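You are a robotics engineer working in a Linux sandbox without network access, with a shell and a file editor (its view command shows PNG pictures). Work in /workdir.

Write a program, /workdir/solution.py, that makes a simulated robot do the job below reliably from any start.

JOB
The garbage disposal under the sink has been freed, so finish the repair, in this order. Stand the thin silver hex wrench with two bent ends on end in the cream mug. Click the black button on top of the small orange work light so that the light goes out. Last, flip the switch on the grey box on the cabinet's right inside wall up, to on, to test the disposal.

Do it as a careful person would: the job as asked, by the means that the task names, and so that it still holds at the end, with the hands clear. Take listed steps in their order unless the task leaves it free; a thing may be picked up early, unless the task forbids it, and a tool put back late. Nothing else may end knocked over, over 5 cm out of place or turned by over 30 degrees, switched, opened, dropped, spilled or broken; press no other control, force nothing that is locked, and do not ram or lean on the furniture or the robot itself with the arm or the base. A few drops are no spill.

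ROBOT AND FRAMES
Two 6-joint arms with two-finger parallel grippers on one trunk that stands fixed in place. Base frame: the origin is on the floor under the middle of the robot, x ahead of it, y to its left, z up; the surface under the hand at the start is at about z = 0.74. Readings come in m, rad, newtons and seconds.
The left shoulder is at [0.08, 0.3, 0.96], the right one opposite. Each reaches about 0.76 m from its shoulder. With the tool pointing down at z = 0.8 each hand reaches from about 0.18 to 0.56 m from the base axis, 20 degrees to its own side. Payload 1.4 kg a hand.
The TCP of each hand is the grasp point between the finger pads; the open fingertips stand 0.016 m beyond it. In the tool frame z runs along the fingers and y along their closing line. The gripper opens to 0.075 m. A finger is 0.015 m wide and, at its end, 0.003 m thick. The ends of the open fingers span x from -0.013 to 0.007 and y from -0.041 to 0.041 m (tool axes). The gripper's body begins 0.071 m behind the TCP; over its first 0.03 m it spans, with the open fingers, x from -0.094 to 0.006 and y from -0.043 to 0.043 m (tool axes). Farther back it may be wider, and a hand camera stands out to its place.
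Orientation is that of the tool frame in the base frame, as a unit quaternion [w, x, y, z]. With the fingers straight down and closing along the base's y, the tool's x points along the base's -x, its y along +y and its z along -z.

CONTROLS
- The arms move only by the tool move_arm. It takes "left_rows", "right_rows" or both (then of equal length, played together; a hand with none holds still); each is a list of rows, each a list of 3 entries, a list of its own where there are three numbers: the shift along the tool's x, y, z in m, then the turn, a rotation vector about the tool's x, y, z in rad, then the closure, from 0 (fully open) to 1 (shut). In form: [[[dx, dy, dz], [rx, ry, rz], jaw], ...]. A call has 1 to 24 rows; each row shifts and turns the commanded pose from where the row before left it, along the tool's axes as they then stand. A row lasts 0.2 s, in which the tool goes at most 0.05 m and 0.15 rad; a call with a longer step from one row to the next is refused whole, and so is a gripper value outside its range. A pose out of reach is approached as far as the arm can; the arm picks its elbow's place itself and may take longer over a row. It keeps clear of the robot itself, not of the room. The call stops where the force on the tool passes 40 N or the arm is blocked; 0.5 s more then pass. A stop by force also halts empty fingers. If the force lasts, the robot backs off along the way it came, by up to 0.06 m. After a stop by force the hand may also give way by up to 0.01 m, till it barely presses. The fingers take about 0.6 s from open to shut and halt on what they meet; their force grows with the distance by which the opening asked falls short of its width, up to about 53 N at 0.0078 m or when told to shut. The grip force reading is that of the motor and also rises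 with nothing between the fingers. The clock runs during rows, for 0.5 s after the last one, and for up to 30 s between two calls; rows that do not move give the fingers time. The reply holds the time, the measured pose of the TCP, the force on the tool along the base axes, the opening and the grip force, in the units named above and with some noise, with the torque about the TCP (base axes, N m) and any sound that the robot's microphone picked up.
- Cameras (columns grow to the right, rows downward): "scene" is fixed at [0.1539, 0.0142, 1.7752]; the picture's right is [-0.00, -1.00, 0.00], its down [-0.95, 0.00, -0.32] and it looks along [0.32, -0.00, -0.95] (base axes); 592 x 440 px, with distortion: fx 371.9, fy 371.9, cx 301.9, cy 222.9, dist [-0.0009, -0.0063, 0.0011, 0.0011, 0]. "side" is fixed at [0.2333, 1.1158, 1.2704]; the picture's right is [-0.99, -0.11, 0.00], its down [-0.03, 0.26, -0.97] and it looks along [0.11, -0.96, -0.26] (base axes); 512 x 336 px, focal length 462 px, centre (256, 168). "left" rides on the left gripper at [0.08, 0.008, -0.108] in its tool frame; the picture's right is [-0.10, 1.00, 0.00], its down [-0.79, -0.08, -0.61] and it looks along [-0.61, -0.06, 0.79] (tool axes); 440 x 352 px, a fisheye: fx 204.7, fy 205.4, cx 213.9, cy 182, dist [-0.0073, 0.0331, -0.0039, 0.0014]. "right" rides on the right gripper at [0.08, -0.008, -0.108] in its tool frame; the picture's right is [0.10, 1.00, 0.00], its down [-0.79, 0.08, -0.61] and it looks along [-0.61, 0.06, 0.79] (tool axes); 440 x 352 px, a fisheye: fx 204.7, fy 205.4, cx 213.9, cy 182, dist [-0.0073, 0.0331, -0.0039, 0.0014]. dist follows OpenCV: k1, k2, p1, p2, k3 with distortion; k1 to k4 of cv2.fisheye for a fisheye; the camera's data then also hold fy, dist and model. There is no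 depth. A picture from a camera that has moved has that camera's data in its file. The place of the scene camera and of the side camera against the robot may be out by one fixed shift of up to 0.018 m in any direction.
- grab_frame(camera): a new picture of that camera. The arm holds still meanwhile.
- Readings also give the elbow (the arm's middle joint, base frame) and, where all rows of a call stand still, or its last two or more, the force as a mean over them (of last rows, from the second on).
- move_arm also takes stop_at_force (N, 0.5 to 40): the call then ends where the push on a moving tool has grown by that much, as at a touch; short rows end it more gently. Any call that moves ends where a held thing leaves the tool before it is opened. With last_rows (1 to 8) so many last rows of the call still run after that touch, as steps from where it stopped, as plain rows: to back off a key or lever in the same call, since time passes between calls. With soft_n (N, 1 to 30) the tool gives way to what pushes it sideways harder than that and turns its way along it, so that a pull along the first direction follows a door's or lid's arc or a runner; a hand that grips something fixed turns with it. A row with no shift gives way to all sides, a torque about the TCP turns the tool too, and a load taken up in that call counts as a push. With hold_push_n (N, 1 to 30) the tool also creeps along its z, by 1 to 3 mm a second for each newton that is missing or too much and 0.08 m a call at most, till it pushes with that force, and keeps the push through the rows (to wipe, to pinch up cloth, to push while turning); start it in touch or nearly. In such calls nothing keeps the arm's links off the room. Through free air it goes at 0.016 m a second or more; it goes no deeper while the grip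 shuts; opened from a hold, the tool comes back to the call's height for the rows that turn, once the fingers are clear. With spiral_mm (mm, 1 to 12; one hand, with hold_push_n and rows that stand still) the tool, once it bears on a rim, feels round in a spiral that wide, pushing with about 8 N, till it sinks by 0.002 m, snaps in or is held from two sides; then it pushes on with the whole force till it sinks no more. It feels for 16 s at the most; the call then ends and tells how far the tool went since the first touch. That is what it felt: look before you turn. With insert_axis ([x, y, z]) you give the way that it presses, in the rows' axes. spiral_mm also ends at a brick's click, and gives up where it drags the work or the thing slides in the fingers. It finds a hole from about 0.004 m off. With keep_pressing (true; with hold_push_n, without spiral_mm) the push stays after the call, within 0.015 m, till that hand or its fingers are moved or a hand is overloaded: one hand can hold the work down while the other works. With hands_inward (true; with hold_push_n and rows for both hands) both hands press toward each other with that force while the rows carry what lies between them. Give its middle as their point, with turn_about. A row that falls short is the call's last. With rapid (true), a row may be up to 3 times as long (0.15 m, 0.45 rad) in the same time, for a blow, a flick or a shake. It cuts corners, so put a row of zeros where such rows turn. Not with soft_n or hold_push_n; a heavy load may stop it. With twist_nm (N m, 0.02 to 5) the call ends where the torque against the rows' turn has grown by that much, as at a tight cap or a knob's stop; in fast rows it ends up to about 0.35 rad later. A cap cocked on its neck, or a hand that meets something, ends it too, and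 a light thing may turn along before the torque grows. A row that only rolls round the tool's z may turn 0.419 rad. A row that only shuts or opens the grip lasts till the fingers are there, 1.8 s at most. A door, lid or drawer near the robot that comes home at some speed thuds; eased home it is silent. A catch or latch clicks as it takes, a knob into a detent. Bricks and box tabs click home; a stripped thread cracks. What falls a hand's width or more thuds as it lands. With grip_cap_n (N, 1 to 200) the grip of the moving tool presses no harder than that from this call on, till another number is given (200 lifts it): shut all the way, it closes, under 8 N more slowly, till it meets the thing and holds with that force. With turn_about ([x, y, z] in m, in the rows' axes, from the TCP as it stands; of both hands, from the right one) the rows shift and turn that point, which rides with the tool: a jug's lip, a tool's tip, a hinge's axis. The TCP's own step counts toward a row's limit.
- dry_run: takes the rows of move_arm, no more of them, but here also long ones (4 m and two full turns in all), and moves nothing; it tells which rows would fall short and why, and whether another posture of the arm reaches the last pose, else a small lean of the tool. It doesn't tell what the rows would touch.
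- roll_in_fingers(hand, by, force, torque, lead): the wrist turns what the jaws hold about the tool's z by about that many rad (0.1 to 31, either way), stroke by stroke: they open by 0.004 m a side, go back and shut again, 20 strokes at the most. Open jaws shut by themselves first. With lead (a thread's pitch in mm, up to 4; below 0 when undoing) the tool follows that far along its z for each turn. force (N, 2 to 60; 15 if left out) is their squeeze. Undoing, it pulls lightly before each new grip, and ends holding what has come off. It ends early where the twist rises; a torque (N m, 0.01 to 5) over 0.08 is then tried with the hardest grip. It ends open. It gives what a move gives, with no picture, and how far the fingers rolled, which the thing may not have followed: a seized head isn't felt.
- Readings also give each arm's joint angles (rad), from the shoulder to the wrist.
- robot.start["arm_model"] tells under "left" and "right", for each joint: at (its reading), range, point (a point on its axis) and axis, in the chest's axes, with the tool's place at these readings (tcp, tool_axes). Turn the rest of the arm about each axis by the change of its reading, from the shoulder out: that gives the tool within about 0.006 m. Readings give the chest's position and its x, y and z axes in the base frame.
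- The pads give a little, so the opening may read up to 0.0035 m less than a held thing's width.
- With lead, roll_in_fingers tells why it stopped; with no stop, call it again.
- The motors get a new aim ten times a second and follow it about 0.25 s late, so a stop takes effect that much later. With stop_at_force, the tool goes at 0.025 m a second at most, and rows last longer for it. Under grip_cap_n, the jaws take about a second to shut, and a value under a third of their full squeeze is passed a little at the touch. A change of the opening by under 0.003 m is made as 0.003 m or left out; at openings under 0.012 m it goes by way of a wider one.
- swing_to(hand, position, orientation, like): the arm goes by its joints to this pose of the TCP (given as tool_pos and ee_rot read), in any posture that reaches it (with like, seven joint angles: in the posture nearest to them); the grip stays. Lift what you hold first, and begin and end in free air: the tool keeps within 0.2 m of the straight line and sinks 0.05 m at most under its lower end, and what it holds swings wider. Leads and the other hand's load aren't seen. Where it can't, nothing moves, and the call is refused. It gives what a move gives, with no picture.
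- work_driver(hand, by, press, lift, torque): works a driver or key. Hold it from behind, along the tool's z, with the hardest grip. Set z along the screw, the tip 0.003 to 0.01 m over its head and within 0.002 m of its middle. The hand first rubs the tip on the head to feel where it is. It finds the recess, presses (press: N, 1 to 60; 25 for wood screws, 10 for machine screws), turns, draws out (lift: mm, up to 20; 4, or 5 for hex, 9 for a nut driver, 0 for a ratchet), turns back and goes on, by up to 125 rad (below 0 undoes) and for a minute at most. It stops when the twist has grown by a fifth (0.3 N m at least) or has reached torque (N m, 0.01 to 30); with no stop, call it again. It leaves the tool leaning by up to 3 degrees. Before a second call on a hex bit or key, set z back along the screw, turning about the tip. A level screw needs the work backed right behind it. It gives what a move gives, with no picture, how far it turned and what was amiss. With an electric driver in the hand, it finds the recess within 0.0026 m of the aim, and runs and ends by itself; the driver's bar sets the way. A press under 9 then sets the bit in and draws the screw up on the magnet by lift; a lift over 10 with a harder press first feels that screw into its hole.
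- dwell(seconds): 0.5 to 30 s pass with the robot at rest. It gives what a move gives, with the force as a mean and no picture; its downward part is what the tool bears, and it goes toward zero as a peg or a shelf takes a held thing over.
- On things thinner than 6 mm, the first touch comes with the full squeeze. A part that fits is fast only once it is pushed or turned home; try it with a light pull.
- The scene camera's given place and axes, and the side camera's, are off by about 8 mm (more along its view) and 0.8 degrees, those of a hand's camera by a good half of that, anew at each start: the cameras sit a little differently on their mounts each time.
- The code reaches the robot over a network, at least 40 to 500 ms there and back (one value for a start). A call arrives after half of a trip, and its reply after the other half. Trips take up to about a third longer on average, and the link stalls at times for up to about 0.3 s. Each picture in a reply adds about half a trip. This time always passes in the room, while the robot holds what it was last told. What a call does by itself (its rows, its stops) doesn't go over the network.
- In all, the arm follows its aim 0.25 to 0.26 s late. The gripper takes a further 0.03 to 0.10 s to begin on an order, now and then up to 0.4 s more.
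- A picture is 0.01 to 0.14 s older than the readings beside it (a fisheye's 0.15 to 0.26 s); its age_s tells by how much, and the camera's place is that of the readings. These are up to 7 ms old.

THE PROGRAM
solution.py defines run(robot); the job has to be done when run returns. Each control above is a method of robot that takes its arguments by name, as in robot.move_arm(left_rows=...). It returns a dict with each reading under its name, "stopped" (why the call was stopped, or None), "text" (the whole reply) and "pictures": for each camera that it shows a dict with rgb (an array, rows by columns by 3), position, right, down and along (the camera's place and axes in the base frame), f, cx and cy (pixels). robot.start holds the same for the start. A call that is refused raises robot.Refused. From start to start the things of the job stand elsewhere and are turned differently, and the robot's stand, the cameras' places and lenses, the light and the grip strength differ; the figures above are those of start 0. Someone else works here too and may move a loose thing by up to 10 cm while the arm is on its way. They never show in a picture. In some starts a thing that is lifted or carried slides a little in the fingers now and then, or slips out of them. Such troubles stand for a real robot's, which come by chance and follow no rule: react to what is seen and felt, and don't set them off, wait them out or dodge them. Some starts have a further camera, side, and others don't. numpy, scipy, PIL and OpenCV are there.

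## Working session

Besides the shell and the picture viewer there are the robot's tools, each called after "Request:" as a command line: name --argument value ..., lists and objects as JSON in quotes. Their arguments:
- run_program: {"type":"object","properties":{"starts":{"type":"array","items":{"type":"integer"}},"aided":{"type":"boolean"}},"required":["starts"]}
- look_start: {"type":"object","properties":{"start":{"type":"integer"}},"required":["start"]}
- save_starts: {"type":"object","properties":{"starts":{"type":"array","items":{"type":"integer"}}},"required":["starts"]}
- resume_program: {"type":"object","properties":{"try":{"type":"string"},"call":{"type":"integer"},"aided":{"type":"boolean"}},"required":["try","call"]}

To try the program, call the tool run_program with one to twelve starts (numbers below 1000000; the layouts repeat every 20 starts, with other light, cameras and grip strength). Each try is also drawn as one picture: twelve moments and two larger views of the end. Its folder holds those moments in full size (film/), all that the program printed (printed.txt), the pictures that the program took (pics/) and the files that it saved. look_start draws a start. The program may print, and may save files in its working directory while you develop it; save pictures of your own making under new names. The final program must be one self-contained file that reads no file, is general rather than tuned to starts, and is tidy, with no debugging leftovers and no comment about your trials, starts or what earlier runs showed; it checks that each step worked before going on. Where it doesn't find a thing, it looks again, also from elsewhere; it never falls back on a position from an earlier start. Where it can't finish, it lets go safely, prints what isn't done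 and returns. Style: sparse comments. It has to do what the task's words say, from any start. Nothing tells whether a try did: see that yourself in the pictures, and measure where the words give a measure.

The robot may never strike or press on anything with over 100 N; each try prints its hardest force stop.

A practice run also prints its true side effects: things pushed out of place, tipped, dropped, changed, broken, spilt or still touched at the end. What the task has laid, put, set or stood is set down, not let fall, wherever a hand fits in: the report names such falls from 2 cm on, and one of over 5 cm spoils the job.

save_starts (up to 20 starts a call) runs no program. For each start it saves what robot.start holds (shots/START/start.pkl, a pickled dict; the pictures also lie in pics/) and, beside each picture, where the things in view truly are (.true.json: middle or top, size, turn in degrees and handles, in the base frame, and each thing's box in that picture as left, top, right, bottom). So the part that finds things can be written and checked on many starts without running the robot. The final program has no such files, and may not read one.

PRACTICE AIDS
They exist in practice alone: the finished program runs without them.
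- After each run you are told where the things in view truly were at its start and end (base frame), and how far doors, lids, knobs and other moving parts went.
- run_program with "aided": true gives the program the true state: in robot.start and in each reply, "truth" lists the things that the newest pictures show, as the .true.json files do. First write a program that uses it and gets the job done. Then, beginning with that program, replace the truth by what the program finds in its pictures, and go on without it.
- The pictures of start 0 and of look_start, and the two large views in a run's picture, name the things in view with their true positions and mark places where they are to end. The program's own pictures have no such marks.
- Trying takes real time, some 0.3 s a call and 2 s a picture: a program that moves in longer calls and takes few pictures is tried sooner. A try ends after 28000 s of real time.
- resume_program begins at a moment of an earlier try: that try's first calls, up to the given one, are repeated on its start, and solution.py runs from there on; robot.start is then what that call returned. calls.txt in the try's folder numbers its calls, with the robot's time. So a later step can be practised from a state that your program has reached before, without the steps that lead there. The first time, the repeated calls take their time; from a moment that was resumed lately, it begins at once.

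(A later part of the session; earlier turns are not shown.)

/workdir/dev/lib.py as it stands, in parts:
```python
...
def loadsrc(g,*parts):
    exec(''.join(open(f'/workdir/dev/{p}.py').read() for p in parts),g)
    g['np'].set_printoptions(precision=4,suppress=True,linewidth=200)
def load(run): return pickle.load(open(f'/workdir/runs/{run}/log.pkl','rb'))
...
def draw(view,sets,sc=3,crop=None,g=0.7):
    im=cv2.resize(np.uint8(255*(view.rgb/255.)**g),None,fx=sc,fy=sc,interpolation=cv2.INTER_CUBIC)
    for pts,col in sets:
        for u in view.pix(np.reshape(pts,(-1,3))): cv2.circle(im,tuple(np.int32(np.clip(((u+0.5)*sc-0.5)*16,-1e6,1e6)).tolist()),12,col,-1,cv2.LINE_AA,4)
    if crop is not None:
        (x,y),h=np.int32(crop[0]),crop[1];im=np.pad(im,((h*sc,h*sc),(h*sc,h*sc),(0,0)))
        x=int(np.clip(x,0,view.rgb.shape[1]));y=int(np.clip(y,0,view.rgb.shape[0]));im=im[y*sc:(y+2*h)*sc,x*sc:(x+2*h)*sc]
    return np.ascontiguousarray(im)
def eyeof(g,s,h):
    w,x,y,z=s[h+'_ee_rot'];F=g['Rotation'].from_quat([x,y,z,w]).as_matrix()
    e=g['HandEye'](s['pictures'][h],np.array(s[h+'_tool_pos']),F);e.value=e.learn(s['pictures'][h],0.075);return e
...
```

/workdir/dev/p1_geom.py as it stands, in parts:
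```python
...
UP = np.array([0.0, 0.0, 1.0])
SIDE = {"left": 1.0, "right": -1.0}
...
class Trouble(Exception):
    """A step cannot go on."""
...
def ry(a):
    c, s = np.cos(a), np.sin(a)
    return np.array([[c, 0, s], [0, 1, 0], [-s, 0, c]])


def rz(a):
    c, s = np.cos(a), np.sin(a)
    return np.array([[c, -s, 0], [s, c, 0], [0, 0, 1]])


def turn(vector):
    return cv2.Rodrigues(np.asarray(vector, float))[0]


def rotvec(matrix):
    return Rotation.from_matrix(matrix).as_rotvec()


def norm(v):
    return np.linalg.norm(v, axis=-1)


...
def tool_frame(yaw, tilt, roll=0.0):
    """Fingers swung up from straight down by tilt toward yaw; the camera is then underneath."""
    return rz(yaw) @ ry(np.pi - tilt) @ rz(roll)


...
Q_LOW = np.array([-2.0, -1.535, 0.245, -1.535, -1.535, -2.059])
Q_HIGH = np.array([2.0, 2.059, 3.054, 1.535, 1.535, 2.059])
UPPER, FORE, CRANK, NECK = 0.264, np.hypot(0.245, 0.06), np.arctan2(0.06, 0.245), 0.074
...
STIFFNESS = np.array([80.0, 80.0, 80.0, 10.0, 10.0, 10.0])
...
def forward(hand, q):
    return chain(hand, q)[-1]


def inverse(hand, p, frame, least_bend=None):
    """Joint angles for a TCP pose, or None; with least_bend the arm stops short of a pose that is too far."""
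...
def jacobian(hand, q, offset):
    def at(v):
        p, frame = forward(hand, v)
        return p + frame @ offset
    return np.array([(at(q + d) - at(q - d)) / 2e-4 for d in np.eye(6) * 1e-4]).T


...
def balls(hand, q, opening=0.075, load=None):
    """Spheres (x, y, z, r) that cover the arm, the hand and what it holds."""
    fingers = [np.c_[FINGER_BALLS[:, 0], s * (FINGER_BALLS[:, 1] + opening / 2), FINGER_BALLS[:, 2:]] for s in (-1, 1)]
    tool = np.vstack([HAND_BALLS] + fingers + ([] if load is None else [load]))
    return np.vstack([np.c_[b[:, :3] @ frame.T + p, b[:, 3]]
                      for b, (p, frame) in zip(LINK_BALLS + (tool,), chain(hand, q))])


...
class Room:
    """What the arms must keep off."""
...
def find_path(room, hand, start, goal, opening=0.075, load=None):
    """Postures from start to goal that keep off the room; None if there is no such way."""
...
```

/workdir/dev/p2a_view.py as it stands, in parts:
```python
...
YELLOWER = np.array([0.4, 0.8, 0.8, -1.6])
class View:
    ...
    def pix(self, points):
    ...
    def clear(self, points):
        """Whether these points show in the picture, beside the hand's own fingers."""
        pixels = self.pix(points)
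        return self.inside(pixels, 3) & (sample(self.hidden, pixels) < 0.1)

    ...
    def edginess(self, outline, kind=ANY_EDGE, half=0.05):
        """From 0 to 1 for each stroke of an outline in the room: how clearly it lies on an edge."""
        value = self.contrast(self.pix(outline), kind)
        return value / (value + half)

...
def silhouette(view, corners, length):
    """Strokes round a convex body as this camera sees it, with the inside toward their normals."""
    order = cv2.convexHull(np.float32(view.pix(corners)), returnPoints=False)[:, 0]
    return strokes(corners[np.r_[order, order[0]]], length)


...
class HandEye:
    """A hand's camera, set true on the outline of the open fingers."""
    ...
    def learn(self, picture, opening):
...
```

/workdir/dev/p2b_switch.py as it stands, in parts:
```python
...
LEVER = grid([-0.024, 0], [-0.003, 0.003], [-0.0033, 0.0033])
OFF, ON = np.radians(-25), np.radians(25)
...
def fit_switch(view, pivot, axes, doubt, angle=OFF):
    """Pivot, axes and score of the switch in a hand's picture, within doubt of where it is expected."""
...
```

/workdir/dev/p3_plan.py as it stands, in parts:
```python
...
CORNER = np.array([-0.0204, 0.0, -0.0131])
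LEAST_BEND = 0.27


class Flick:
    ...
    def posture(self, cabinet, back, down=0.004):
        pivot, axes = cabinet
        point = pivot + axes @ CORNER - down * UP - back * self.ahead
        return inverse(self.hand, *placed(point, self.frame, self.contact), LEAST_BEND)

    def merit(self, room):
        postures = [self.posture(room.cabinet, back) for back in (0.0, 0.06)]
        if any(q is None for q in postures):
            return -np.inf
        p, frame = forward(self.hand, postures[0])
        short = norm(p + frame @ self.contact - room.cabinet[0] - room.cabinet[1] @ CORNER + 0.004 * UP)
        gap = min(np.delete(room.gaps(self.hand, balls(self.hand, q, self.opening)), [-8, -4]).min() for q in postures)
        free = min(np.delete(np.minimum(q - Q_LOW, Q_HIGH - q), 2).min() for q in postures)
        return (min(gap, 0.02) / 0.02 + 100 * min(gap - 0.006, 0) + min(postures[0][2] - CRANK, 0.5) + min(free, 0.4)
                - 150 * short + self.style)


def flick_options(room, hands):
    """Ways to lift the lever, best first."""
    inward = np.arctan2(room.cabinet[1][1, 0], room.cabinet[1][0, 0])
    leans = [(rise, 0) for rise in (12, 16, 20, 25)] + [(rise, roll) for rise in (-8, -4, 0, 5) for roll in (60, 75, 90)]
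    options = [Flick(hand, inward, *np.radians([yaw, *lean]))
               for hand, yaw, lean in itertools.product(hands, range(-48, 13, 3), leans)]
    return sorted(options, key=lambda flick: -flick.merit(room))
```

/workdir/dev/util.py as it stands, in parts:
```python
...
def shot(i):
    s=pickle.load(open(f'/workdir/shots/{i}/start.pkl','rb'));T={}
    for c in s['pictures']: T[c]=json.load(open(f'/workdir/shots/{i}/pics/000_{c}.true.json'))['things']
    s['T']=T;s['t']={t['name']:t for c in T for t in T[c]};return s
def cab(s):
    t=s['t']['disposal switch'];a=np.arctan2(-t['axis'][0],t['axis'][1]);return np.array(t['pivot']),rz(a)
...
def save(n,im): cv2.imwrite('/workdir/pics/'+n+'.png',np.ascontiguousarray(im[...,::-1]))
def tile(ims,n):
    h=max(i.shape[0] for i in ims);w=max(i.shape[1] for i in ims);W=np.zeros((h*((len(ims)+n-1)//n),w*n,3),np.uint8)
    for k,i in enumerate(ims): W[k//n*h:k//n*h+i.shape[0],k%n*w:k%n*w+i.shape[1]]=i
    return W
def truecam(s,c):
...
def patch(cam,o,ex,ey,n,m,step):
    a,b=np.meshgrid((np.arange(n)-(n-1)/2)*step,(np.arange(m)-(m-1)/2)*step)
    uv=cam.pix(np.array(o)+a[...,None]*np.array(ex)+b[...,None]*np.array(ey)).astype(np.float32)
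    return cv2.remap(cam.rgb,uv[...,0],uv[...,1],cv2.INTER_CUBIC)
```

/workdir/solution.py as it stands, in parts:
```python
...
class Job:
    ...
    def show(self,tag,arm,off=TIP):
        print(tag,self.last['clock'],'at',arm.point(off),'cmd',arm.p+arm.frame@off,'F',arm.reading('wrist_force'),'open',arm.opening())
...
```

```bash
cd /workdir/dev && export OMP_NUM_THREADS=1 OPENBLAS_NUM_THREADS=1 && sed -i 's/\[(rise, roll) for rise in (-8, -4, 0, 5) for roll in (60, 75, 90)\]/[(rise, 80) for rise in (-4, 0, 5)]/' p3_plan.py && cat > p4_robot.py <<'EOF'


# ---------------------------------------------------------------- driving the arms

class Arm:
    """One arm with its camera, and the pose it was last told to hold."""

    def __init__(self, job, hand):
        self.job, self.hand = job, hand
        self.p, self.frame = self.pose()
        self.jaw = float(np.clip(1 - self.opening() / 0.075, 0, 1))
        picture = job.robot.start["pictures"][hand]
        self.eye = HandEye(picture, self.p, self.frame)
        self.eye.learn(picture, self.opening())

    def reading(self, name):
        return np.array(self.job.last[f"{self.hand}_{name}"], float)

    def opening(self):
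        return float(self.reading("opening"))

    def joints(self):
        a, s = self.reading("joint angles"), SIDE[self.hand]
        return np.array([-s * a[0], a[1], a[3], a[4], s * (a[5] - np.pi / 2), -s * a[6]])

    def pose(self):
        return self.reading("tool_pos"), forward(self.hand, self.joints())[1]

    def point(self, offset):
        p, frame = self.pose()
        return p + frame @ offset

    def command(self):
        q = inverse(self.hand, self.p, self.frame, 0.05)
        return self.joints() if q is None else q

    def look(self, learn=False):
        picture = self.job.picture(self.hand)
        if learn:
            self.eye.learn(picture, self.opening())
        return self.eye.view(picture, self.opening())

    def play(self, poses, opening=None, pace=0.03, **options):
        """Go through the poses; returns why the arm stopped early, or None."""
        if opening is not None:
            self.jaw = float(np.clip(1 - opening / 0.075, 0, 1))
        steps, p, frame = [], self.p, self.frame
        for to_p, to_frame in poses:
            spin = rotvec(frame.T @ to_frame)
            count = max(1, int(np.ceil(max(norm(to_p - p), 0.33 * norm(spin)) / pace)))
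            steps += [(p + (to_p - p) * t, frame @ turn(spin * t)) for t in np.arange(1, count + 1) / count]
            p, frame = to_p, to_frame
        for first in range(0, len(steps), 24):
            batch = [(self.p, self.frame)] + steps[first:first + 24]
            rows = [[(a[1].T @ (b[0] - a[0])).tolist(), rotvec(a[1].T @ b[1]).tolist(), self.jaw]
                    for a, b in zip(batch, batch[1:])]
            stopped = self.job.call("move_arm", **{f"{self.hand}_rows": rows}, **options)["stopped"]
            self.p, self.frame = batch[-1]
            if stopped:
                self.relax()
                return stopped
        return None

    def relax(self):
        """Take the measured posture as the command, so that the arm presses on nothing."""
        q, s = bounded(self.joints()), SIDE[self.hand]
        self.p, self.frame = forward(self.hand, q)
        try:
            stopped = self.job.call("swing_to", hand=self.hand, position=self.p.tolist(),
                                    orientation=np.roll(Rotation.from_matrix(self.frame).as_quat(), 1).tolist(),
                                    like=[-s * q[0], q[1], 0.0, q[2], q[3], s * q[4] + np.pi / 2, -s * q[5]])["stopped"]
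        except self.job.robot.Refused:
            stopped = True
        if stopped:
            self.p, self.frame = self.pose()

    def shift(self, by, **options):
        return self.play([(self.p + by, self.frame)], **options)

    def grip(self, opening):
        return self.play([(self.p, self.frame)], opening)

    def steer(self, goal, opening=None, stride=0.025):
        """Go to a commanded posture by the joints."""
        start, goal = self.command(), bounded(goal)
        count = int(np.abs(goal - start).max() / stride) + 1
        return self.play([forward(self.hand, q) for q in np.linspace(start, goal, count + 1)[1:]], opening, 0.045)

    def reach(self, goal, offset, within, opening=None, tries=6):
        """Correct the command for sag and friction until a point of the tool is measured where this posture has it."""
        if goal is None:
            raise Trouble(f"out of the {self.hand} arm's reach")
        p, frame = forward(self.hand, goal)
        for gain in [1.0] + [0.6] * (tries - 1):
            stopped = self.steer(self.command() + gain * (goal - self.joints()), opening)
            if stopped or norm(p + frame @ offset - self.point(offset)) < within:
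                break
        return stopped

    def travel(self, pose, opening=None, load=None, pace=0.03):
        """Go to a pose through free air."""
        job = self.job
        job.room.arms = {name: balls(name, arm.joints()) for name, arm in job.arms.items()}
        goal = inverse(self.hand, *pose)
        path = goal is not None and find_path(job.room, self.hand, bounded(self.joints()), goal,
                                              max(self.opening(), opening or 0), load)
        if not path:
            raise Trouble(f"no clear way for the {self.hand} arm")
        stride = 2 if pace >= 0.03 else 1
        return self.play([forward(self.hand, q) for q in path[1:-1:stride]] + [pose], opening, pace)


def bounded(q):
    """The posture kept off the joints' stops and off a straight elbow."""
    return np.clip(q, Q_LOW + [0.01, 0.01, 0.13, 0.01, 0.01, 0.01], Q_HIGH - 0.01)
EOF
cat > p7_flip.py <<'EOF'


# ---------------------------------------------------------------- step 3: the switch

def see_switch(job, arm, doubt, angle=OFF):
    """Correct the cabinet's place from the hand's camera; returns the picture, or None if the switch does not show."""
    view = arm.look()
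    pivot, axes, score = fit_switch(view, *job.room.cabinet, doubt, angle)
    job.debug("switch", arm, view, pivot, axes, score)
    if score < 0.4:
        return None
    job.room.cabinet = pivot, axes
    return view


def lever_is_on(view, pivot, axes):
    scores = []
    for angle in (OFF, ON):
        lever = silhouette(view, LEVER @ ry(angle).T @ axes.T + pivot, 0.005)
        lever = lever[((lever[:, 1] - pivot) @ axes[:, 0] < -0.008) & view.clear(lever).all(1)]
        scores.append(view.edginess(lever, YELLOWER).mean() if len(lever) > 3 else 0.0)
    print("   lever", np.round(scores, 2))
    return scores[1] > scores[0]


def lift_lever(job, arm, flick, force):
    """Come under the lever, push it up with the given force, and draw back."""
    room, wide = job.room, max(flick.opening, 0.035)
    for back, within, doubt in ((0.05, 0.005, 0.015), (0.022, 0.002, 0.008)):
        if arm.reach(flick.posture(room.cabinet, back), flick.contact, within, wide) or not see_switch(job, arm, doubt):
            break
    else:
        arm.grip(flick.opening)
        under = flick.posture(room.cabinet, 0.0)
        if not arm.reach(under, flick.contact, 0.0015):
            job.debug("under", arm, flick)
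            # The joints are soft, so the push is made by commanding their give; drawing back keeps the lever from jamming.
            give = jacobian(arm.hand, under, flick.contact).T @ (UP - 0.25 * room.cabinet[1][:, 0]) / STIFFNESS
            drawn = flick.posture(room.cabinet, flick.short(room.cabinet) + DRAW, 0.0) - under
            start = arm.command()
            arm.play([forward(arm.hand, bounded(start + t * (drawn + force * give)))
                      for t in np.linspace(0, 1, int(force / 2.5) + 1)[1:]], pace=0.049)
            job.debug("pushed", arm, flick)
            arm.play([arm.pose()], pace=0.045)
    arm.shift(-0.06 * flick.ahead, pace=0.008, opening=wide)
    arm.reach(flick.posture(room.cabinet, 0.08), flick.contact, 0.01, tries=1)


def flip_switch(job):
    room = job.room
    flick = flick_options(room, SIDE)[0]
    arm = job.arms[flick.hand]
    for back, doubt in ((0.16, 0.04), (0.10, 0.02)):
        q = next(q for q in (flick.posture(room.cabinet, b) for b in np.arange(back, 0.04, -0.01)) if q is not None)
        arm.travel(forward(arm.hand, q), 0.072)
        if not see_switch(job, arm, doubt):
            raise Trouble("the switch does not show")
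        flick = flick_options(room, [arm.hand])[0]
    arm.travel(forward(arm.hand, flick.posture(room.cabinet, 0.08)), 0.072)
    for force in (15, 20, 25, 30):
        lift_lever(job, arm, flick, force)
        arm.grip(0.072)
        view = see_switch(job, arm, 0.012, None)
        if view and lever_is_on(view, *room.cabinet):
            return
    raise Trouble("the switch stays off")
EOF
python - <<'EOF'
s=open('/workdir/dev/p3_plan.py').read()
s=s.replace('''        p, frame = forward(self.hand, postures[0])
        short = norm(p + frame @ self.contact - room.cabinet[0] - room.cabinet[1] @ CORNER + 0.004 * UP)
''','')
s=s.replace('- 150 * short + self.style','- 150 * self.short(room.cabinet) + self.style')
s=s.replace('''    def merit(self, room):
''','''    def short(self, cabinet):
        """By how much the stretched arm stops short of its place under the lever."""
        p, frame = forward(self.hand, self.posture(cabinet, 0.0, 0.0))
        return norm(p + frame @ self.contact - cabinet[0] - cabinet[1] @ CORNER)

    def merit(self, room):
''')
s=s.replace("LEAST_BEND = 0.27\n","LEAST_BEND = 0.27\nDRAW = 0.003\n")
open('/workdir/dev/p3_plan.py','w').write(s)
EOF
cat > aidlib.py <<'EOF'

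import pickle
np.set_printoptions(precision=4,suppress=True,linewidth=200)
def rest_pose(hand):
    return np.array([0.30, 0.40*SIDE[hand], 1.03]), tool_frame(-0.0*SIDE[hand], 0.6)
class Job:
    def __init__(self, robot):
        self.robot=robot; self.last=dict(robot.start); self.room=Room(); self.T={}; self.log=[]
        self.arms={h:Arm(self,h) for h in SIDE}; self.note(robot.start,'start')
    def note(self,r,tag):
        tr=r.get('truth',[])
        if isinstance(tr,dict): tr=tr.get('things',[])
        for t in tr: self.T[t['name']]=t
    def call(self,name,**kw):
        r=getattr(self.robot,name)(**kw); self.last.update(r); self.note(r,name)
        if r['stopped']: print('   stop',name,r["stopped"][:60])
        for l in r['text'].split('\n'):
            if 'heard' in l: print('   ',l[:60])
        return r
    def picture(self,cam,tag=''):
        time.sleep(0.25)
        r=self.call('grab_frame',camera=cam)
        self.log.append(dict(tag=tag,cam=cam,pic=r['pictures'][cam],truth=r.get('truth'),T=dict(self.T),last={k:v for k,v in self.last.items() if k.startswith(('left','right','clock'))}))
        return r['pictures'][cam]
    def debug(self,tag,arm,*a):
        if tag=='switch':
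            self.log[-1].update(tag='sw',fit=a[1:]);print('sw %.2f'%a[3],((a[1]-self.room.cabinet[0])@a[2]*1000).round(),end='; ')
        else:
            f=a[0];pv,ax=self.room.cabinet
            print(tag,(((arm.point(f.contact)-pv)@ax-CORNER)*1000).round(1),'bend %.2f'%(arm.joints()[2]-CRANK),f.opening);self.picture('side',tag)
def run(robot):
    job=Job(robot)
    try: work(job)
    finally: pickle.dump(job.log,open('log.pkl','wb'))
def work(job):
EOF
cat > e5.py <<'EOF'
    T=job.T;room=job.room
    t=T['disposal switch'];room.cabinet=np.array(t['pivot'])+[0.01,-0.01,0.005],rz(np.arctan2(-t['axis'][0],t['axis'][1])+0.05)
    for h,a in job.arms.items(): a.shift(0.08*UP);a.travel(rest_pose(h))
    flip_switch(job)
EOF
cat p1_geom.py p2a_view.py p2b_switch.py p3_plan.py p4_robot.py p7_flip.py aidlib.py e5.py > ../solution.py; python -c "import sys;sys.path.insert(0,'..');import solution"
```

```text
(no output)
```

Request:
run_program --starts '[5,15,10,0]' --aided true

```text
start 5: the program ran to its end; ended at 46 s after 25 calls; force stops 0; side effects: none; picture: runs/012_start5/film.png
truly, at the start (base frame, m): offset hex wrench middle [0.345, 0.192, 0.743], turned 52.0 degrees; mug middle [0.403, -0.083, 0.787], turned 162.0 degrees; work light button middle [0.435, 0.312, 0.825], slid to -0.0 (shut 0.0, open 0.003); disposal switch middle [0.817, 0.061, 1.034], turned to -25.0 degrees (shut -25.0, open 25.0); work light middle [0.435, 0.312, 0.781], turned -90.0 degrees; water pump pliers middle [0.55, 0.241, 0.748], turned -82.0 degrees; radish end middle [0.552, -0.208, 0.751], turned 25.0 degrees; radish end middle [0.54, -0.163, 0.75], turned -5.0 degrees; scrubbing brush middle [0.572, -0.44, 0.782], turned -5.0 degrees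; radish end middle [0.552, -0.118, 0.751], turned -35.0 degrees; flat screwdriver middle [0.65, 0.272, 0.755], turned -96.0 degrees; tongs middle [0.653, -0.214, 0.755], turned -90.0 degrees; adjustable spanner middle [0.52, 0.58, 0.748], turned -90.0 degrees; carrot end middle [0.555, 0.021, 0.755], turned -10.0 degrees; scrap bowl middle [0.57, 0.012, 0.774], turned -90.0 degrees; right cabinet door middle [0.707, -0.228, 1.047], turned to 177.0 degrees (shut 0.0, open 178.0)
truly, at the end (base frame, m): offset hex wrench middle [0.345, 0.192, 0.743], turned 52.0 degrees; mug middle [0.403, -0.083, 0.787], turned 162.0 degrees; work light button middle [0.435, 0.312, 0.825], slid to -0.0 (shut 0.0, open 0.003); disposal switch middle [0.817, 0.061, 1.046], turned to 25.0 degrees (shut -25.0, open 25.0); scrap bowl middle [0.57, 0.012, 0.774], turned -90.0 degrees; carrot end middle [0.585, 0.02, 0.755], turned -50.0 degrees; carrot end middle [0.555, 0.021, 0.755], turned -10.0 degrees; carrot end middle [0.57, -0.005, 0.755], turned -90.0 degrees; flat screwdriver middle [0.65, 0.272, 0.755], turned -96.0 degrees; water pump pliers middle [0.55, 0.241, 0.748], turned -82.0 degrees; right cabinet door middle [0.707, -0.228, 1.047], turned to 177.0 degrees (shut 0.0, open 178.0); scrubbing brush middle [0.572, -0.44, 0.782], turned -5.0 degrees; radish end middle [0.552, -0.118, 0.751], turned -35.0 degrees; tongs middle [0.653, -0.214, 0.755], turned -90.0 degrees; radish end middle [0.54, -0.163, 0.75], turned -5.0 degrees; work light middle [0.435, 0.312, 0.781], turned -90.0 degrees
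truly, parts that move: work light button slides from 0 (shut) to 3 (open) mm: -0 at the start, -0 to -0 on the way, -0 at the end; disposal switch turns from -25 (shut) to 25 (open) degrees: -25 at the start, -25 to 25 on the way, 25 at the end; right cabinet door turns from 0 (shut) to 178 (open) degrees: 177 at the start, 177 to 177 on the way, 177 at the end
sw 0.61 [-5.  3. -4.]; sw 0.62 [-2.  4.  0.]; sw 0.62 [-3.  1. -0.]; sw 0.63 [ 0. -0.  1.]; under [-2.6  0.1 -3.8] bend 0.28 0.072
   stop move_arm stopped in row 6 (left hand): the arm was blocked (hand on s
    heard: click
pushed [-5.5 -1.  19.3] bend 0.26 0.072
sw 0.59 [3. 2. 1.];    lever [0.14 0.71]

start 15: the program ran to its end; ended at 50 s after 31 calls; force stops 0; side effects: none; picture: runs/012_start15/film.png
truly, at the start (base frame, m): offset hex wrench middle [0.279, 0.23, 0.743], turned -4.0 degrees; mug middle [0.281, -0.102, 0.787], turned -58.0 degrees; work light button middle [0.357, 0.35, 0.825], slid to -0.0 (shut 0.0, open 0.003); disposal switch middle [0.817, 0.061, 1.034], turned to -25.0 degrees (shut -25.0, open 25.0); work light middle [0.357, 0.35, 0.781], turned -90.0 degrees; water pump pliers middle [0.472, 0.279, 0.748], turned -82.0 degrees; radish end middle [0.474, -0.17, 0.751], turned 25.0 degrees; flat screwdriver middle [0.572, 0.31, 0.755], turned -96.0 degrees; radish end middle [0.462, -0.125, 0.75], turned -5.0 degrees; scrubbing brush middle [0.572, -0.44, 0.782], turned -5.0 degrees; tongs middle [0.575, -0.176, 0.755], turned -90.0 degrees; radish end middle [0.474, -0.08, 0.751], turned -35.0 degrees; carrot end middle [0.477, 0.059, 0.755], turned -10.0 degrees; scrap bowl middle [0.492, 0.05, 0.774], turned -90.0 degrees; carrot end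 middle [0.507, 0.058, 0.755], turned -50.0 degrees; carrot end middle [0.492, 0.033, 0.755], turned -90.0 degrees
truly, at the end (base frame, m): offset hex wrench middle [0.279, 0.23, 0.743], turned -4.0 degrees; mug middle [0.281, -0.102, 0.787], turned -58.0 degrees; work light button middle [0.357, 0.35, 0.825], slid to -0.0 (shut 0.0, open 0.003); disposal switch middle [0.817, 0.061, 1.046], turned to 25.0 degrees (shut -25.0, open 25.0); carrot end middle [0.507, 0.058, 0.755], turned -50.0 degrees; scrap bowl middle [0.492, 0.05, 0.774], turned -90.0 degrees; right cabinet door middle [0.707, -0.228, 1.047], turned to 177.0 degrees (shut 0.0, open 178.0); carrot end middle [0.492, 0.033, 0.755], turned -90.0 degrees; carrot end middle [0.477, 0.059, 0.755], turned -10.0 degrees; flat screwdriver middle [0.572, 0.31, 0.755], turned -96.0 degrees; scrubbing brush middle [0.572, -0.44, 0.782], turned -5.0 degrees; tongs middle [0.575, -0.176, 0.755], turned -90.0 degrees; radish end middle [0.474, -0.08, 0.751], turned -35.0 degrees; radish end middle [0.474, -0.17, 0.751], turned 25.0 degrees; water pump pliers middle [0.472, 0.279, 0.748], turned -82.0 degrees; radish end middle [0.462, -0.125, 0.75], turned -5.0 degrees
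truly, parts that move: work light button slides from 0 (shut) to 3 (open) mm: -0 at the start, -0 to -0 on the way, -0 at the end; disposal switch turns from -25 (shut) to 25 (open) degrees: -25 at the start, -25 to 25 on the way, 25 at the end; right cabinet door turns from 0 (shut) to 178 (open) degrees: 177 at the start, 177 to 177 on the way, 177 at the end
sw 0.66 [ -2.   5. -13.]; sw 0.64 [-2.  2.  1.]; sw 0.66 [-1.  2.  1.]; sw 0.65 [-0.  1.  1.]; under [-5.2  1.1 -5.9] bend 0.27 0.072
   stop move_arm stopped in row 6 (left hand): the arm was blocked (hand on s
    heard: click
pushed [-13.2   2.   19.2] bend 0.38 0.072
sw 0.60 [ 1.  2. -1.];    lever [0.08 0.72]

start 10: the program ran to its end; ended at 43 s after 25 calls; force stops 0; side effects: none; picture: runs/012_start10/film.png
truly, at the start (base frame, m): offset hex wrench middle [0.563, -0.024, 0.743], turned 47.0 degrees; mug middle [0.343, -0.088, 0.787], turned -5.0 degrees; work light button middle [0.673, 0.058, 0.825], slid to -0.0 (shut 0.0, open 0.003); disposal switch middle [0.762, -0.393, 1.034], turned to -25.0 degrees (shut -25.0, open 25.0); radish end middle [0.412, -0.352, 0.75], turned -50.0 degrees; radish end middle [0.452, -0.329, 0.751], turned -80.0 degrees; radish end middle [0.388, -0.392, 0.751], turned -20.0 degrees; carrot end middle [0.544, -0.262, 0.755], turned -135.0 degrees; scrap bowl middle [0.556, -0.25, 0.774], turned -135.0 degrees; carrot end middle [0.552, -0.233, 0.755], turned -55.0 degrees; tongs middle [0.455, -0.468, 0.755], turned -135.0 degrees; carrot end middle [0.573, -0.254, 0.755], turned -95.0 degrees; right cabinet door middle [0.48, -0.52, 1.047], turned to 177.0 degrees (shut 0.0, open 178.0); scrubbing brush middle [0.235, -0.574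, 0.782], turned -50.0 degrees; work light middle [0.673, 0.058, 0.781], turned -135.0 degrees; water pump pliers middle [0.704, -0.073, 0.748], turned -127.0 degrees
truly, at the end (base frame, m): offset hex wrench middle [0.563, -0.024, 0.743], turned 47.0 degrees; mug middle [0.343, -0.088, 0.787], turned -5.0 degrees; work light button middle [0.673, 0.058, 0.825], slid to -0.0 (shut 0.0, open 0.003); disposal switch middle [0.762, -0.393, 1.046], turned to 25.0 degrees (shut -25.0, open 25.0); scrap bowl middle [0.556, -0.25, 0.774], turned -135.0 degrees; right cabinet door middle [0.48, -0.52, 1.047], turned to 177.0 degrees (shut 0.0, open 178.0); flat screwdriver middle [0.797, -0.122, 0.755], turned -141.0 degrees; radish end middle [0.452, -0.329, 0.751], turned -80.0 degrees; tongs middle [0.455, -0.468, 0.755], turned -135.0 degrees; water pump pliers middle [0.704, -0.073, 0.748], turned -127.0 degrees; radish end middle [0.412, -0.352, 0.75], turned -50.0 degrees; radish end middle [0.388, -0.392, 0.751], turned -20.0 degrees
truly, parts that move: work light button slides from 0 (shut) to 3 (open) mm: -0 at the start, -0 to -0 on the way, -0 at the end; disposal switch turns from -25 (shut) to 25 (open) degrees: -25 at the start, -25 to 25 on the way, 25 at the end; right cabinet door turns from 0 (shut) to 178 (open) degrees: 177 at the start, 177 to 177 on the way, 177 at the end; tank temperature dial turns from -70 (shut) to 70 (open) degrees: 0 at the start, 0 to 0 on the way, 0 at the end
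sw 0.56 [-4. 13. -6.]; sw 0.67 [ 1. -4. -2.]; sw 0.71 [-1. -1.  0.]; sw 0.72 [-0. -0. -0.]; under [-0.3  0.1 -4.9] bend 0.39 0.0
   stop move_arm stopped in row 6 (right hand): the arm was blocked (hand on 
    heard: click
pushed [-7.9  1.9 18.3] bend 0.39 0.0
sw 0.72 [-2.  3.  0.];    lever [0.57 0.66]

start 0: the program ran to its end; ended at 42 s after 25 calls; force stops 0; side effects: none; picture: runs/012_start0/film.png
truly, at the start (base frame, m): offset hex wrench middle [0.297, 0.125, 0.743], turned -40.0 degrees; mug middle [0.327, -0.141, 0.787], turned 176.0 degrees; work light button middle [0.378, 0.25, 0.825], slid to -0.0 (shut 0.0, open 0.003); disposal switch middle [0.717, -0.039, 1.034], turned to -25.0 degrees (shut -25.0, open 25.0); work light middle [0.378, 0.25, 0.781], turned -90.0 degrees; radish end middle [0.495, -0.27, 0.751], turned 25.0 degrees; radish end middle [0.483, -0.225, 0.75], turned -5.0 degrees; water pump pliers middle [0.493, 0.179, 0.748], turned -82.0 degrees; radish end middle [0.495, -0.18, 0.751], turned -35.0 degrees; adjustable spanner middle [0.42, 0.48, 0.748], turned -90.0 degrees; tongs middle [0.595, -0.276, 0.755], turned -90.0 degrees; flat screwdriver middle [0.593, 0.21, 0.755], turned -96.0 degrees; right cabinet door middle [0.607, -0.328, 1.047], turned to 177.0 degrees (shut 0.0, open 178.0); scrubbing brush middle [0.472, -0.54, 0.782], turned -5.0 degrees; carrot end middle [0.513, -0.067, 0.755], turned -90.0 degrees; scrap bowl middle [0.513, -0.05, 0.774], turned -90.0 degrees
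truly, at the end (base frame, m): offset hex wrench middle [0.297, 0.125, 0.743], turned -40.0 degrees; mug middle [0.327, -0.141, 0.787], turned 176.0 degrees; work light button middle [0.378, 0.25, 0.825], slid to -0.0 (shut 0.0, open 0.003); disposal switch middle [0.717, -0.039, 1.046], turned to 25.0 degrees (shut -25.0, open 25.0); scrap bowl middle [0.513, -0.05, 0.774], turned -90.0 degrees; carrot end middle [0.528, -0.042, 0.755], turned -50.0 degrees; carrot end middle [0.513, -0.067, 0.755], turned -90.0 degrees; carrot end middle [0.498, -0.041, 0.755], turned -10.0 degrees; right cabinet door middle [0.607, -0.328, 1.047], turned to 177.0 degrees (shut 0.0, open 178.0); scrubbing brush middle [0.472, -0.54, 0.782], turned -5.0 degrees; radish end middle [0.495, -0.18, 0.751], turned -35.0 degrees; flat screwdriver middle [0.593, 0.21, 0.755], turned -96.0 degrees; water pump pliers middle [0.493, 0.179, 0.748], turned -82.0 degrees; radish end middle [0.495, -0.27, 0.751], turned 25.0 degrees; tongs middle [0.595, -0.276, 0.755], turned -90.0 degrees; radish end middle [0.483, -0.225, 0.75], turned -5.0 degrees
truly, parts that move: work light button slides from 0 (shut) to 3 (open) mm: -0 at the start, -0 to -0 on the way, -0 at the end; disposal switch turns from -25 (shut) to 25 (open) degrees: -25 at the start, -25 to 25 on the way, 25 at the end; right cabinet door turns from 0 (shut) to 178 (open) degrees: 177 at the start, 177 to 177 on the way, 177 at the end; tank temperature dial turns from -70 (shut) to 70 (open) degrees: 0 at the start, 0 to 0 on the way, 0 at the end
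sw 0.69 [-18.  10.  11.]; sw 0.69 [ 1.  2. -1.]; sw 0.68 [-1. -0. -1.]; sw 0.68 [-1. -1. -1.]; under [-0.1  0.2 -3.3] bend 0.93 0.0
   stop move_arm stopped in row 6 (left hand): the arm was blocked (hand on s
    heard: click
pushed [-5.1 -3.7 17.9] bend 0.94 0.0
sw 0.69 [-1. -2.  3.];    lever [0.12 0.67]
```

```bash
cd /workdir/dev && export OMP_NUM_THREADS=1 OPENBLAS_NUM_THREADS=1 && cat > z6.py <<'EOF'
from lib import *
loadsrc(globals(),'p1_geom','p2a_view','p2b_switch')
ims=[]
for n in sys.argv[1:]:
    L=[e for e in load(n) if 'fit' in e];h=L[0]['cam'];s=shot(int(n.split('start')[1]));eye=eyeof(globals(),s,h)
    for e in (L[1],L[-1]):
        v=eye.view(e['pic'],e['last'][h+'_opening']);pv,ax,sc=e['fit']
        sets=[(silhouette(v,LEVER@ry(a).T@ax.T+pv,0.008)[:,1],c) for a,c in((OFF,(255,0,0)),(ON,(0,255,0)))]
        ims.append(draw(v,sets,4,(v.pix(pv),40),0.7))
save('o',tile(ims,4))
EOF
python z6.py 012_start5 012_start15 012_start10 012_start0
```

```text
(no output)
```

View /workdir/pics/o.png

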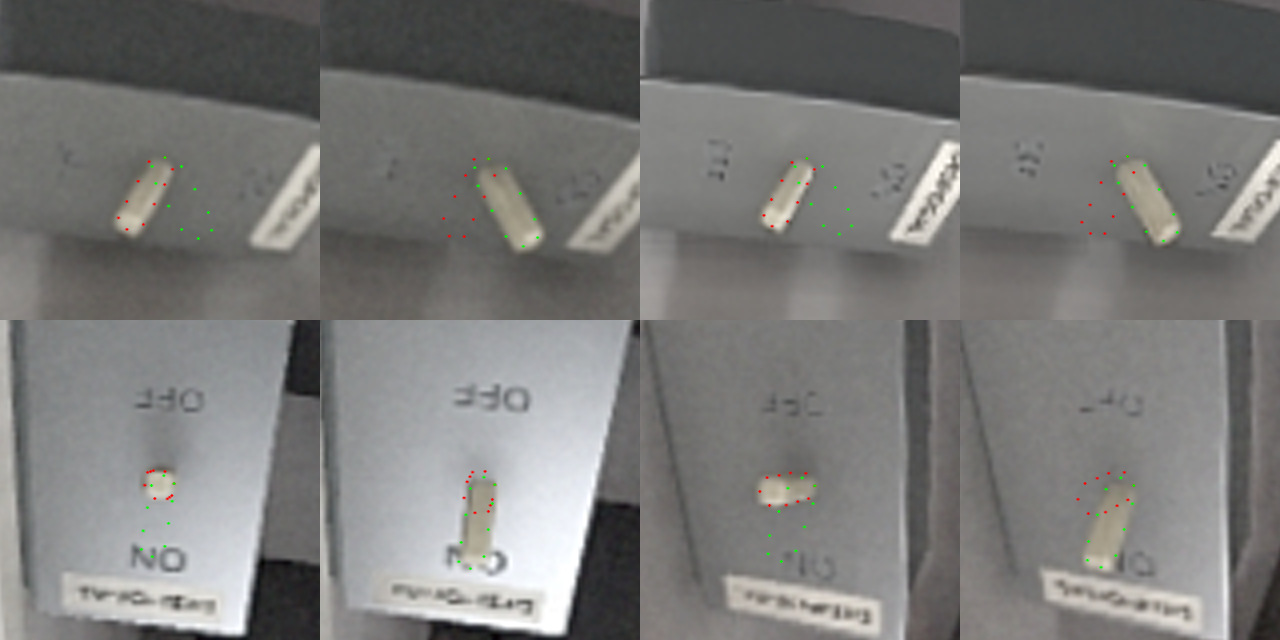

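```bash
cd /workdir/dev && export OMP_NUM_THREADS=1 OPENBLAS_NUM_THREADS=1 && python - <<'EOF'
from lib import *
for k,r in enumerate((range(20,29),range(29,40))):
    ims=[]
    for i in list(r)[:9]:
        s=shot(i);im=s['pictures']['scene']['rgb'].copy();cv2.putText(im,str(i),(5,20),0,.7,(255,255,0),2);ims.append(im)
    save('s%d'%k,tile(ims,3))
EOF
```

```text
(no output)
```

View /workdir/pics/s0.png

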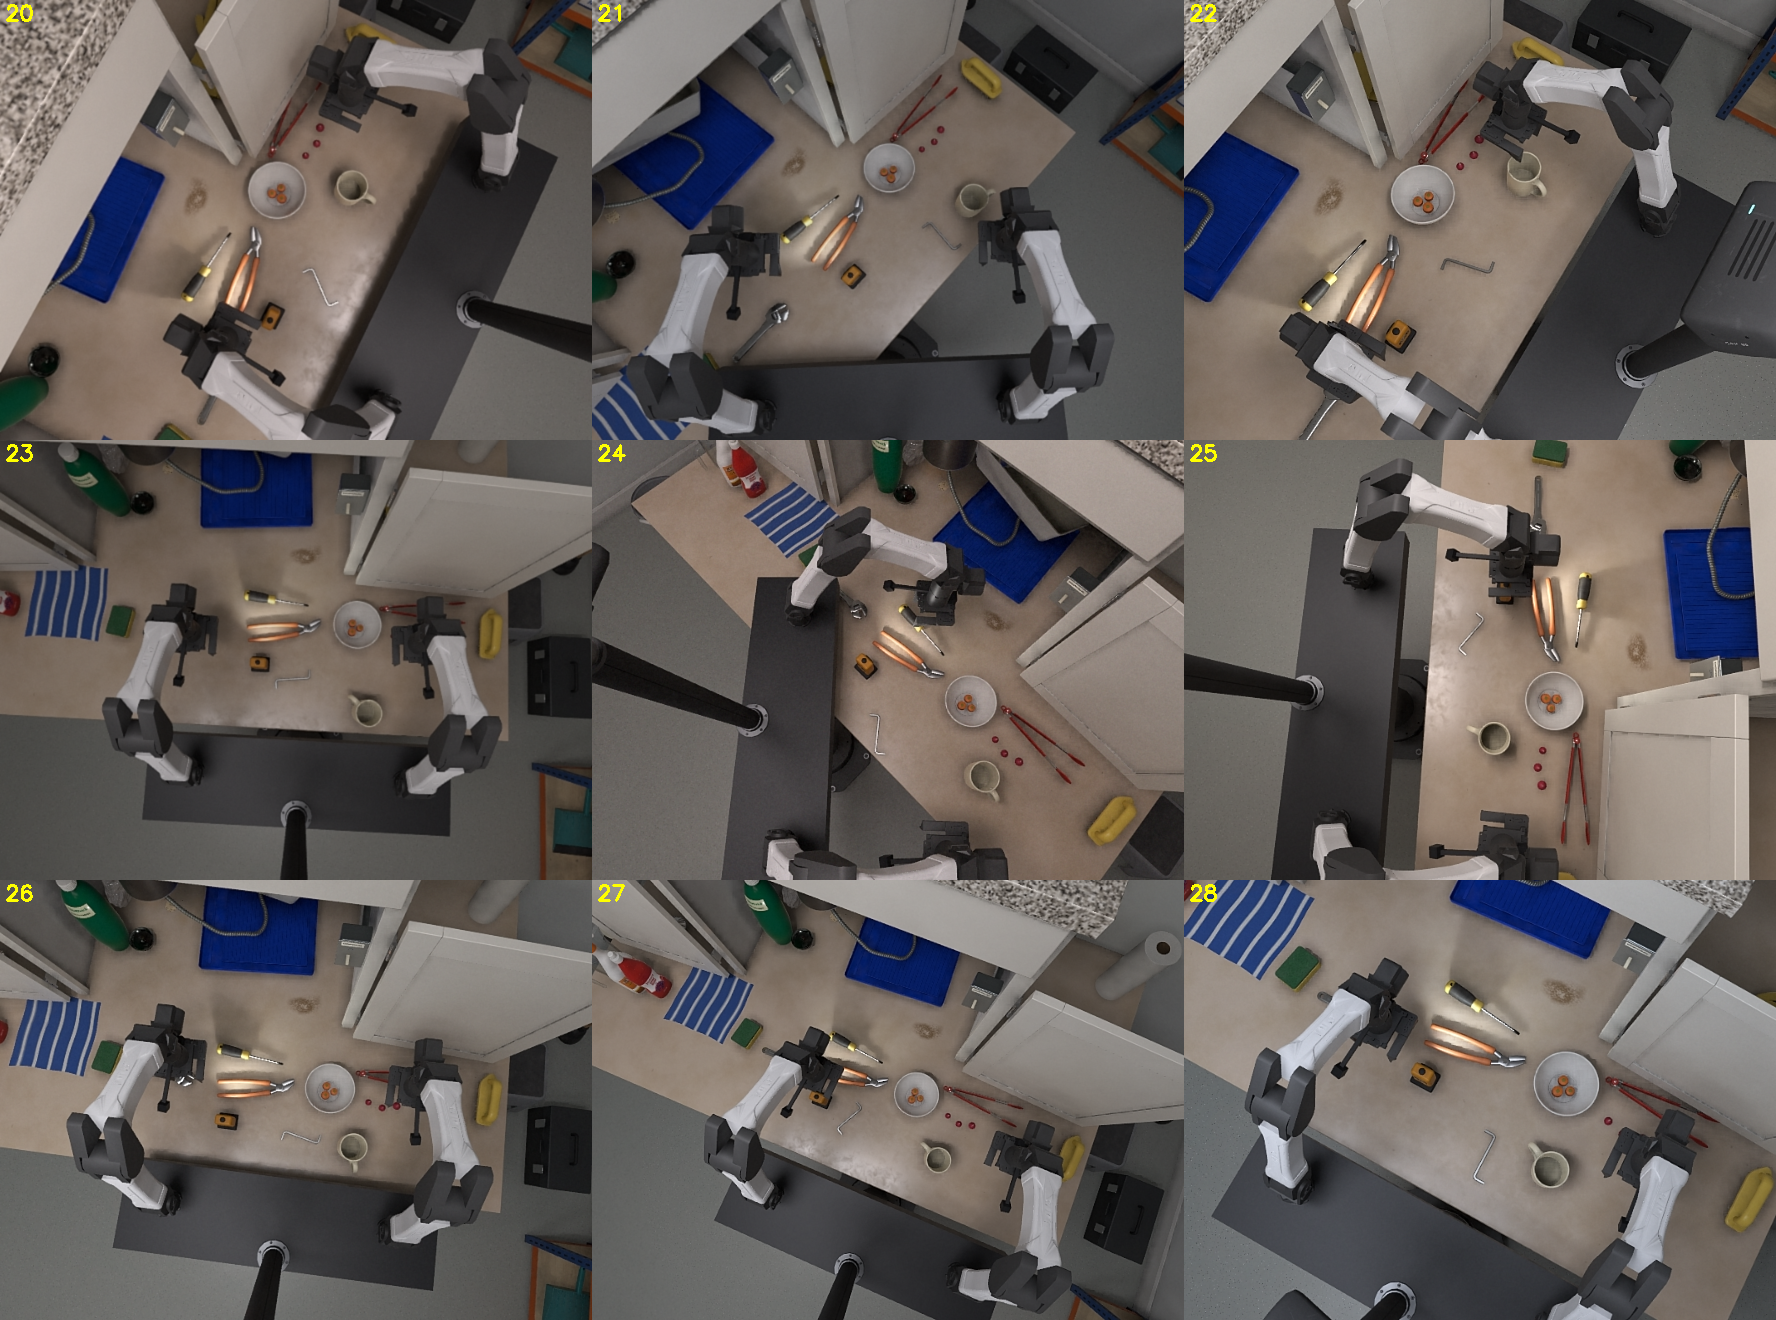

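View /workdir/pics/s1.png

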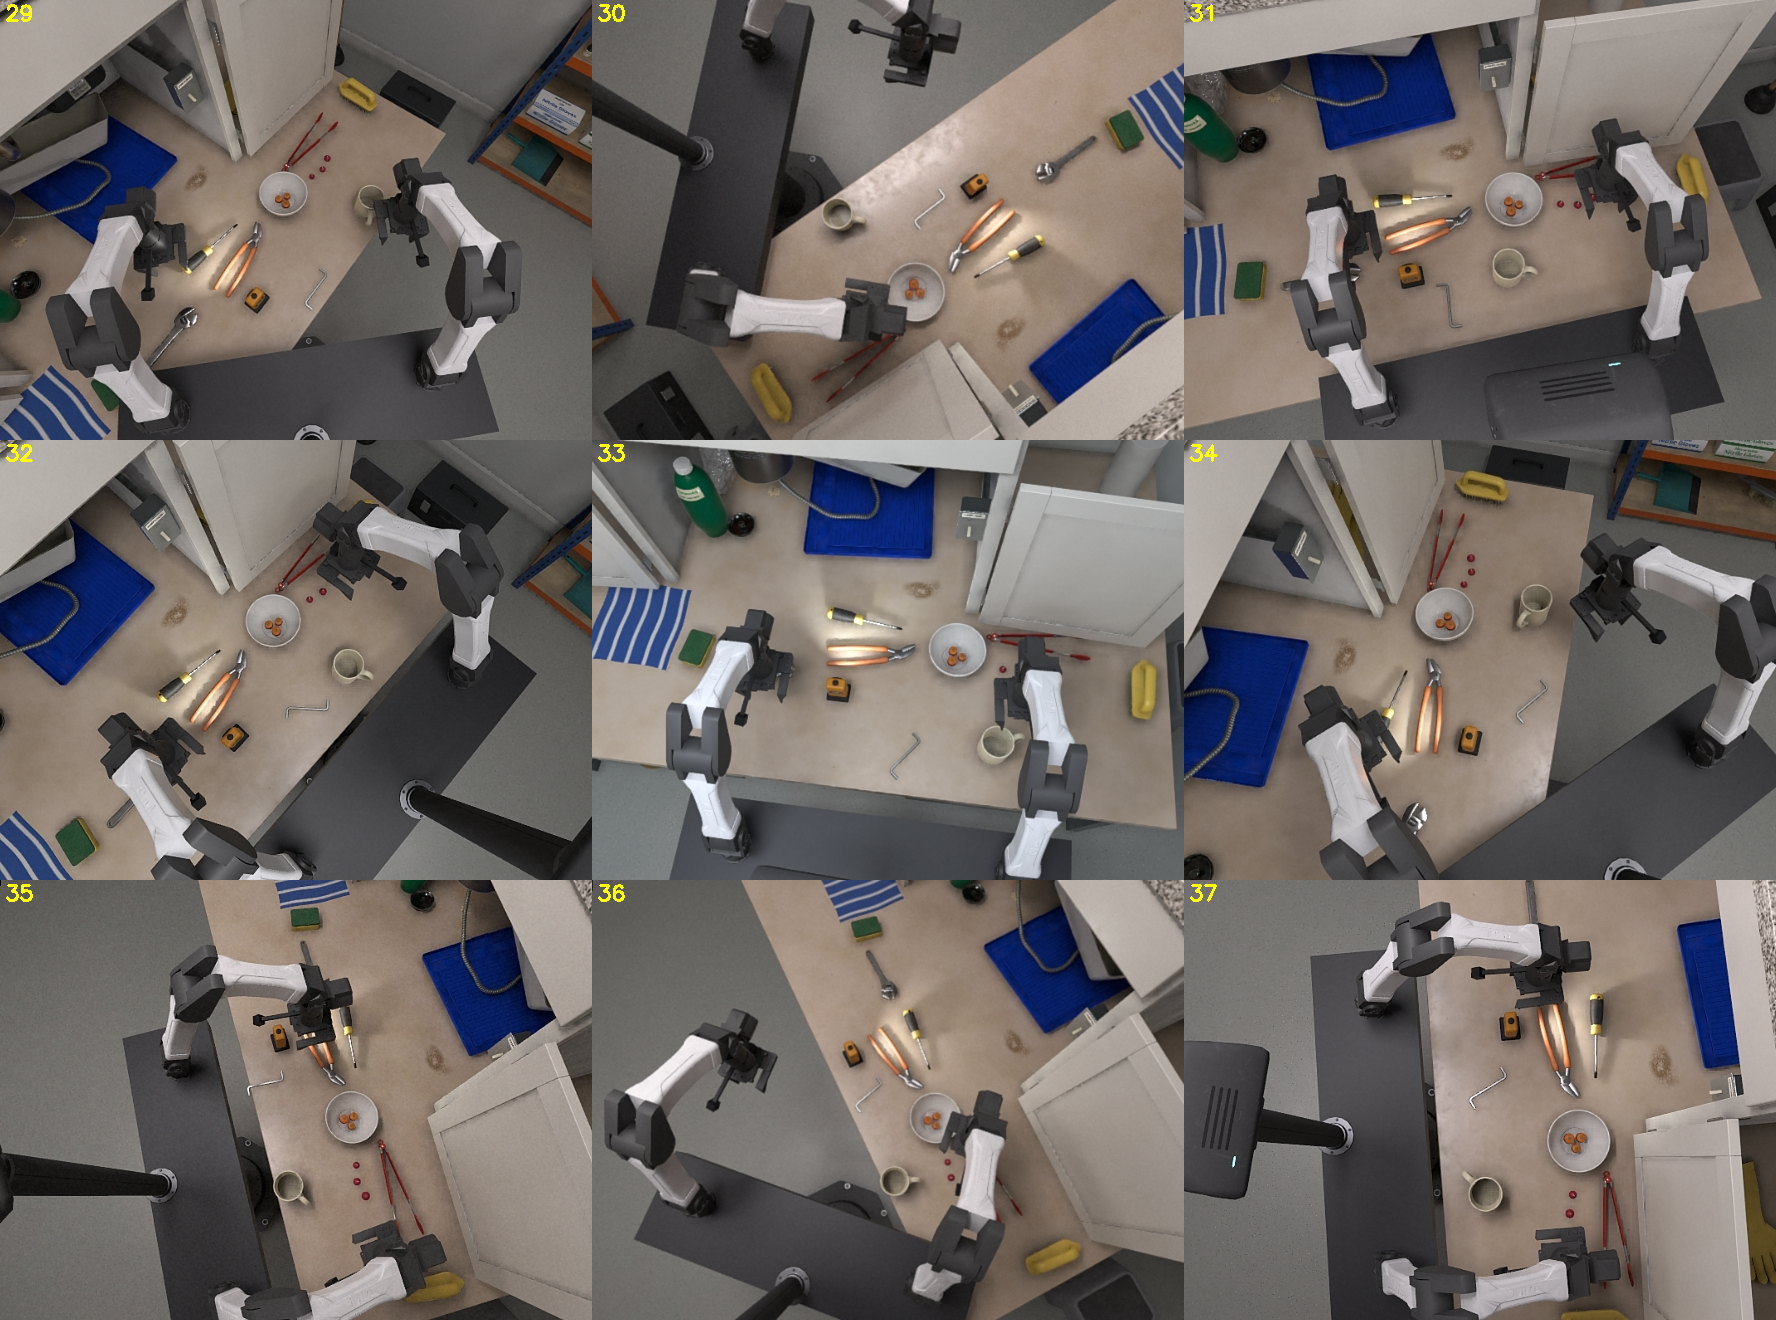

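```bash
cd /workdir/dev && export OMP_NUM_THREADS=1 OPENBLAS_NUM_THREADS=1 && cat > t_mean.py <<'EOF'
from lib import *
from util import patch
A=[];B=[];C=[]
for i in range(60):
    s=shot(i);cam=truecam(s,'scene');pv,ax=cab(s)
    def P(o,ex,ey,n,m,st):
        im=patch(cam,pv+ax@o,ax@ex,ax@ey,n,m,st).astype(np.float32);im[im.sum(2)==0]=np.nan;return im
    A.append(P([-0.1,0.1,-0.3],[0,-1,0],[-1,0,0],750,500,0.002))
    B.append(P([-0.11,-0.2,0.0],[0,-1,0],[0,0,-1],400,400,0.002))
def grid(im,o,st,sx,sy):
    im=np.uint8(np.nan_to_num(255*(im/255)**0.7));h,w=im.shape[:2]
    for k in range(-9,10):
        x=int(round((k*0.1-o[0])*sx/st+(w-1)/2));y=int(round((k*0.1-o[1])*sy/st+(h-1)/2))
        cv2.line(im,(x,0),(x,8),(255,0,0));cv2.putText(im,'%.1f'%(k/10),(x-10,20),0,.35,(255,0,0));cv2.line(im,(0,y),(8,y),(255,0,0));cv2.putText(im,'%.1f'%(k/10),(10,y+4),0,.35,(255,0,0))
    return im
a=np.nanmedian(A,0);b=np.nanmedian(B,0)
save('o',cv2.resize(tile([grid(a,(0.1,-0.1),0.002,-1,-1),grid(b,(-0.2,0),0.002,-1,-1)],2)[:,:1150],None,fx=1.5,fy=1.5))
EOF
python t_mean.py 2>/dev/null
```

```text
(no output)
```

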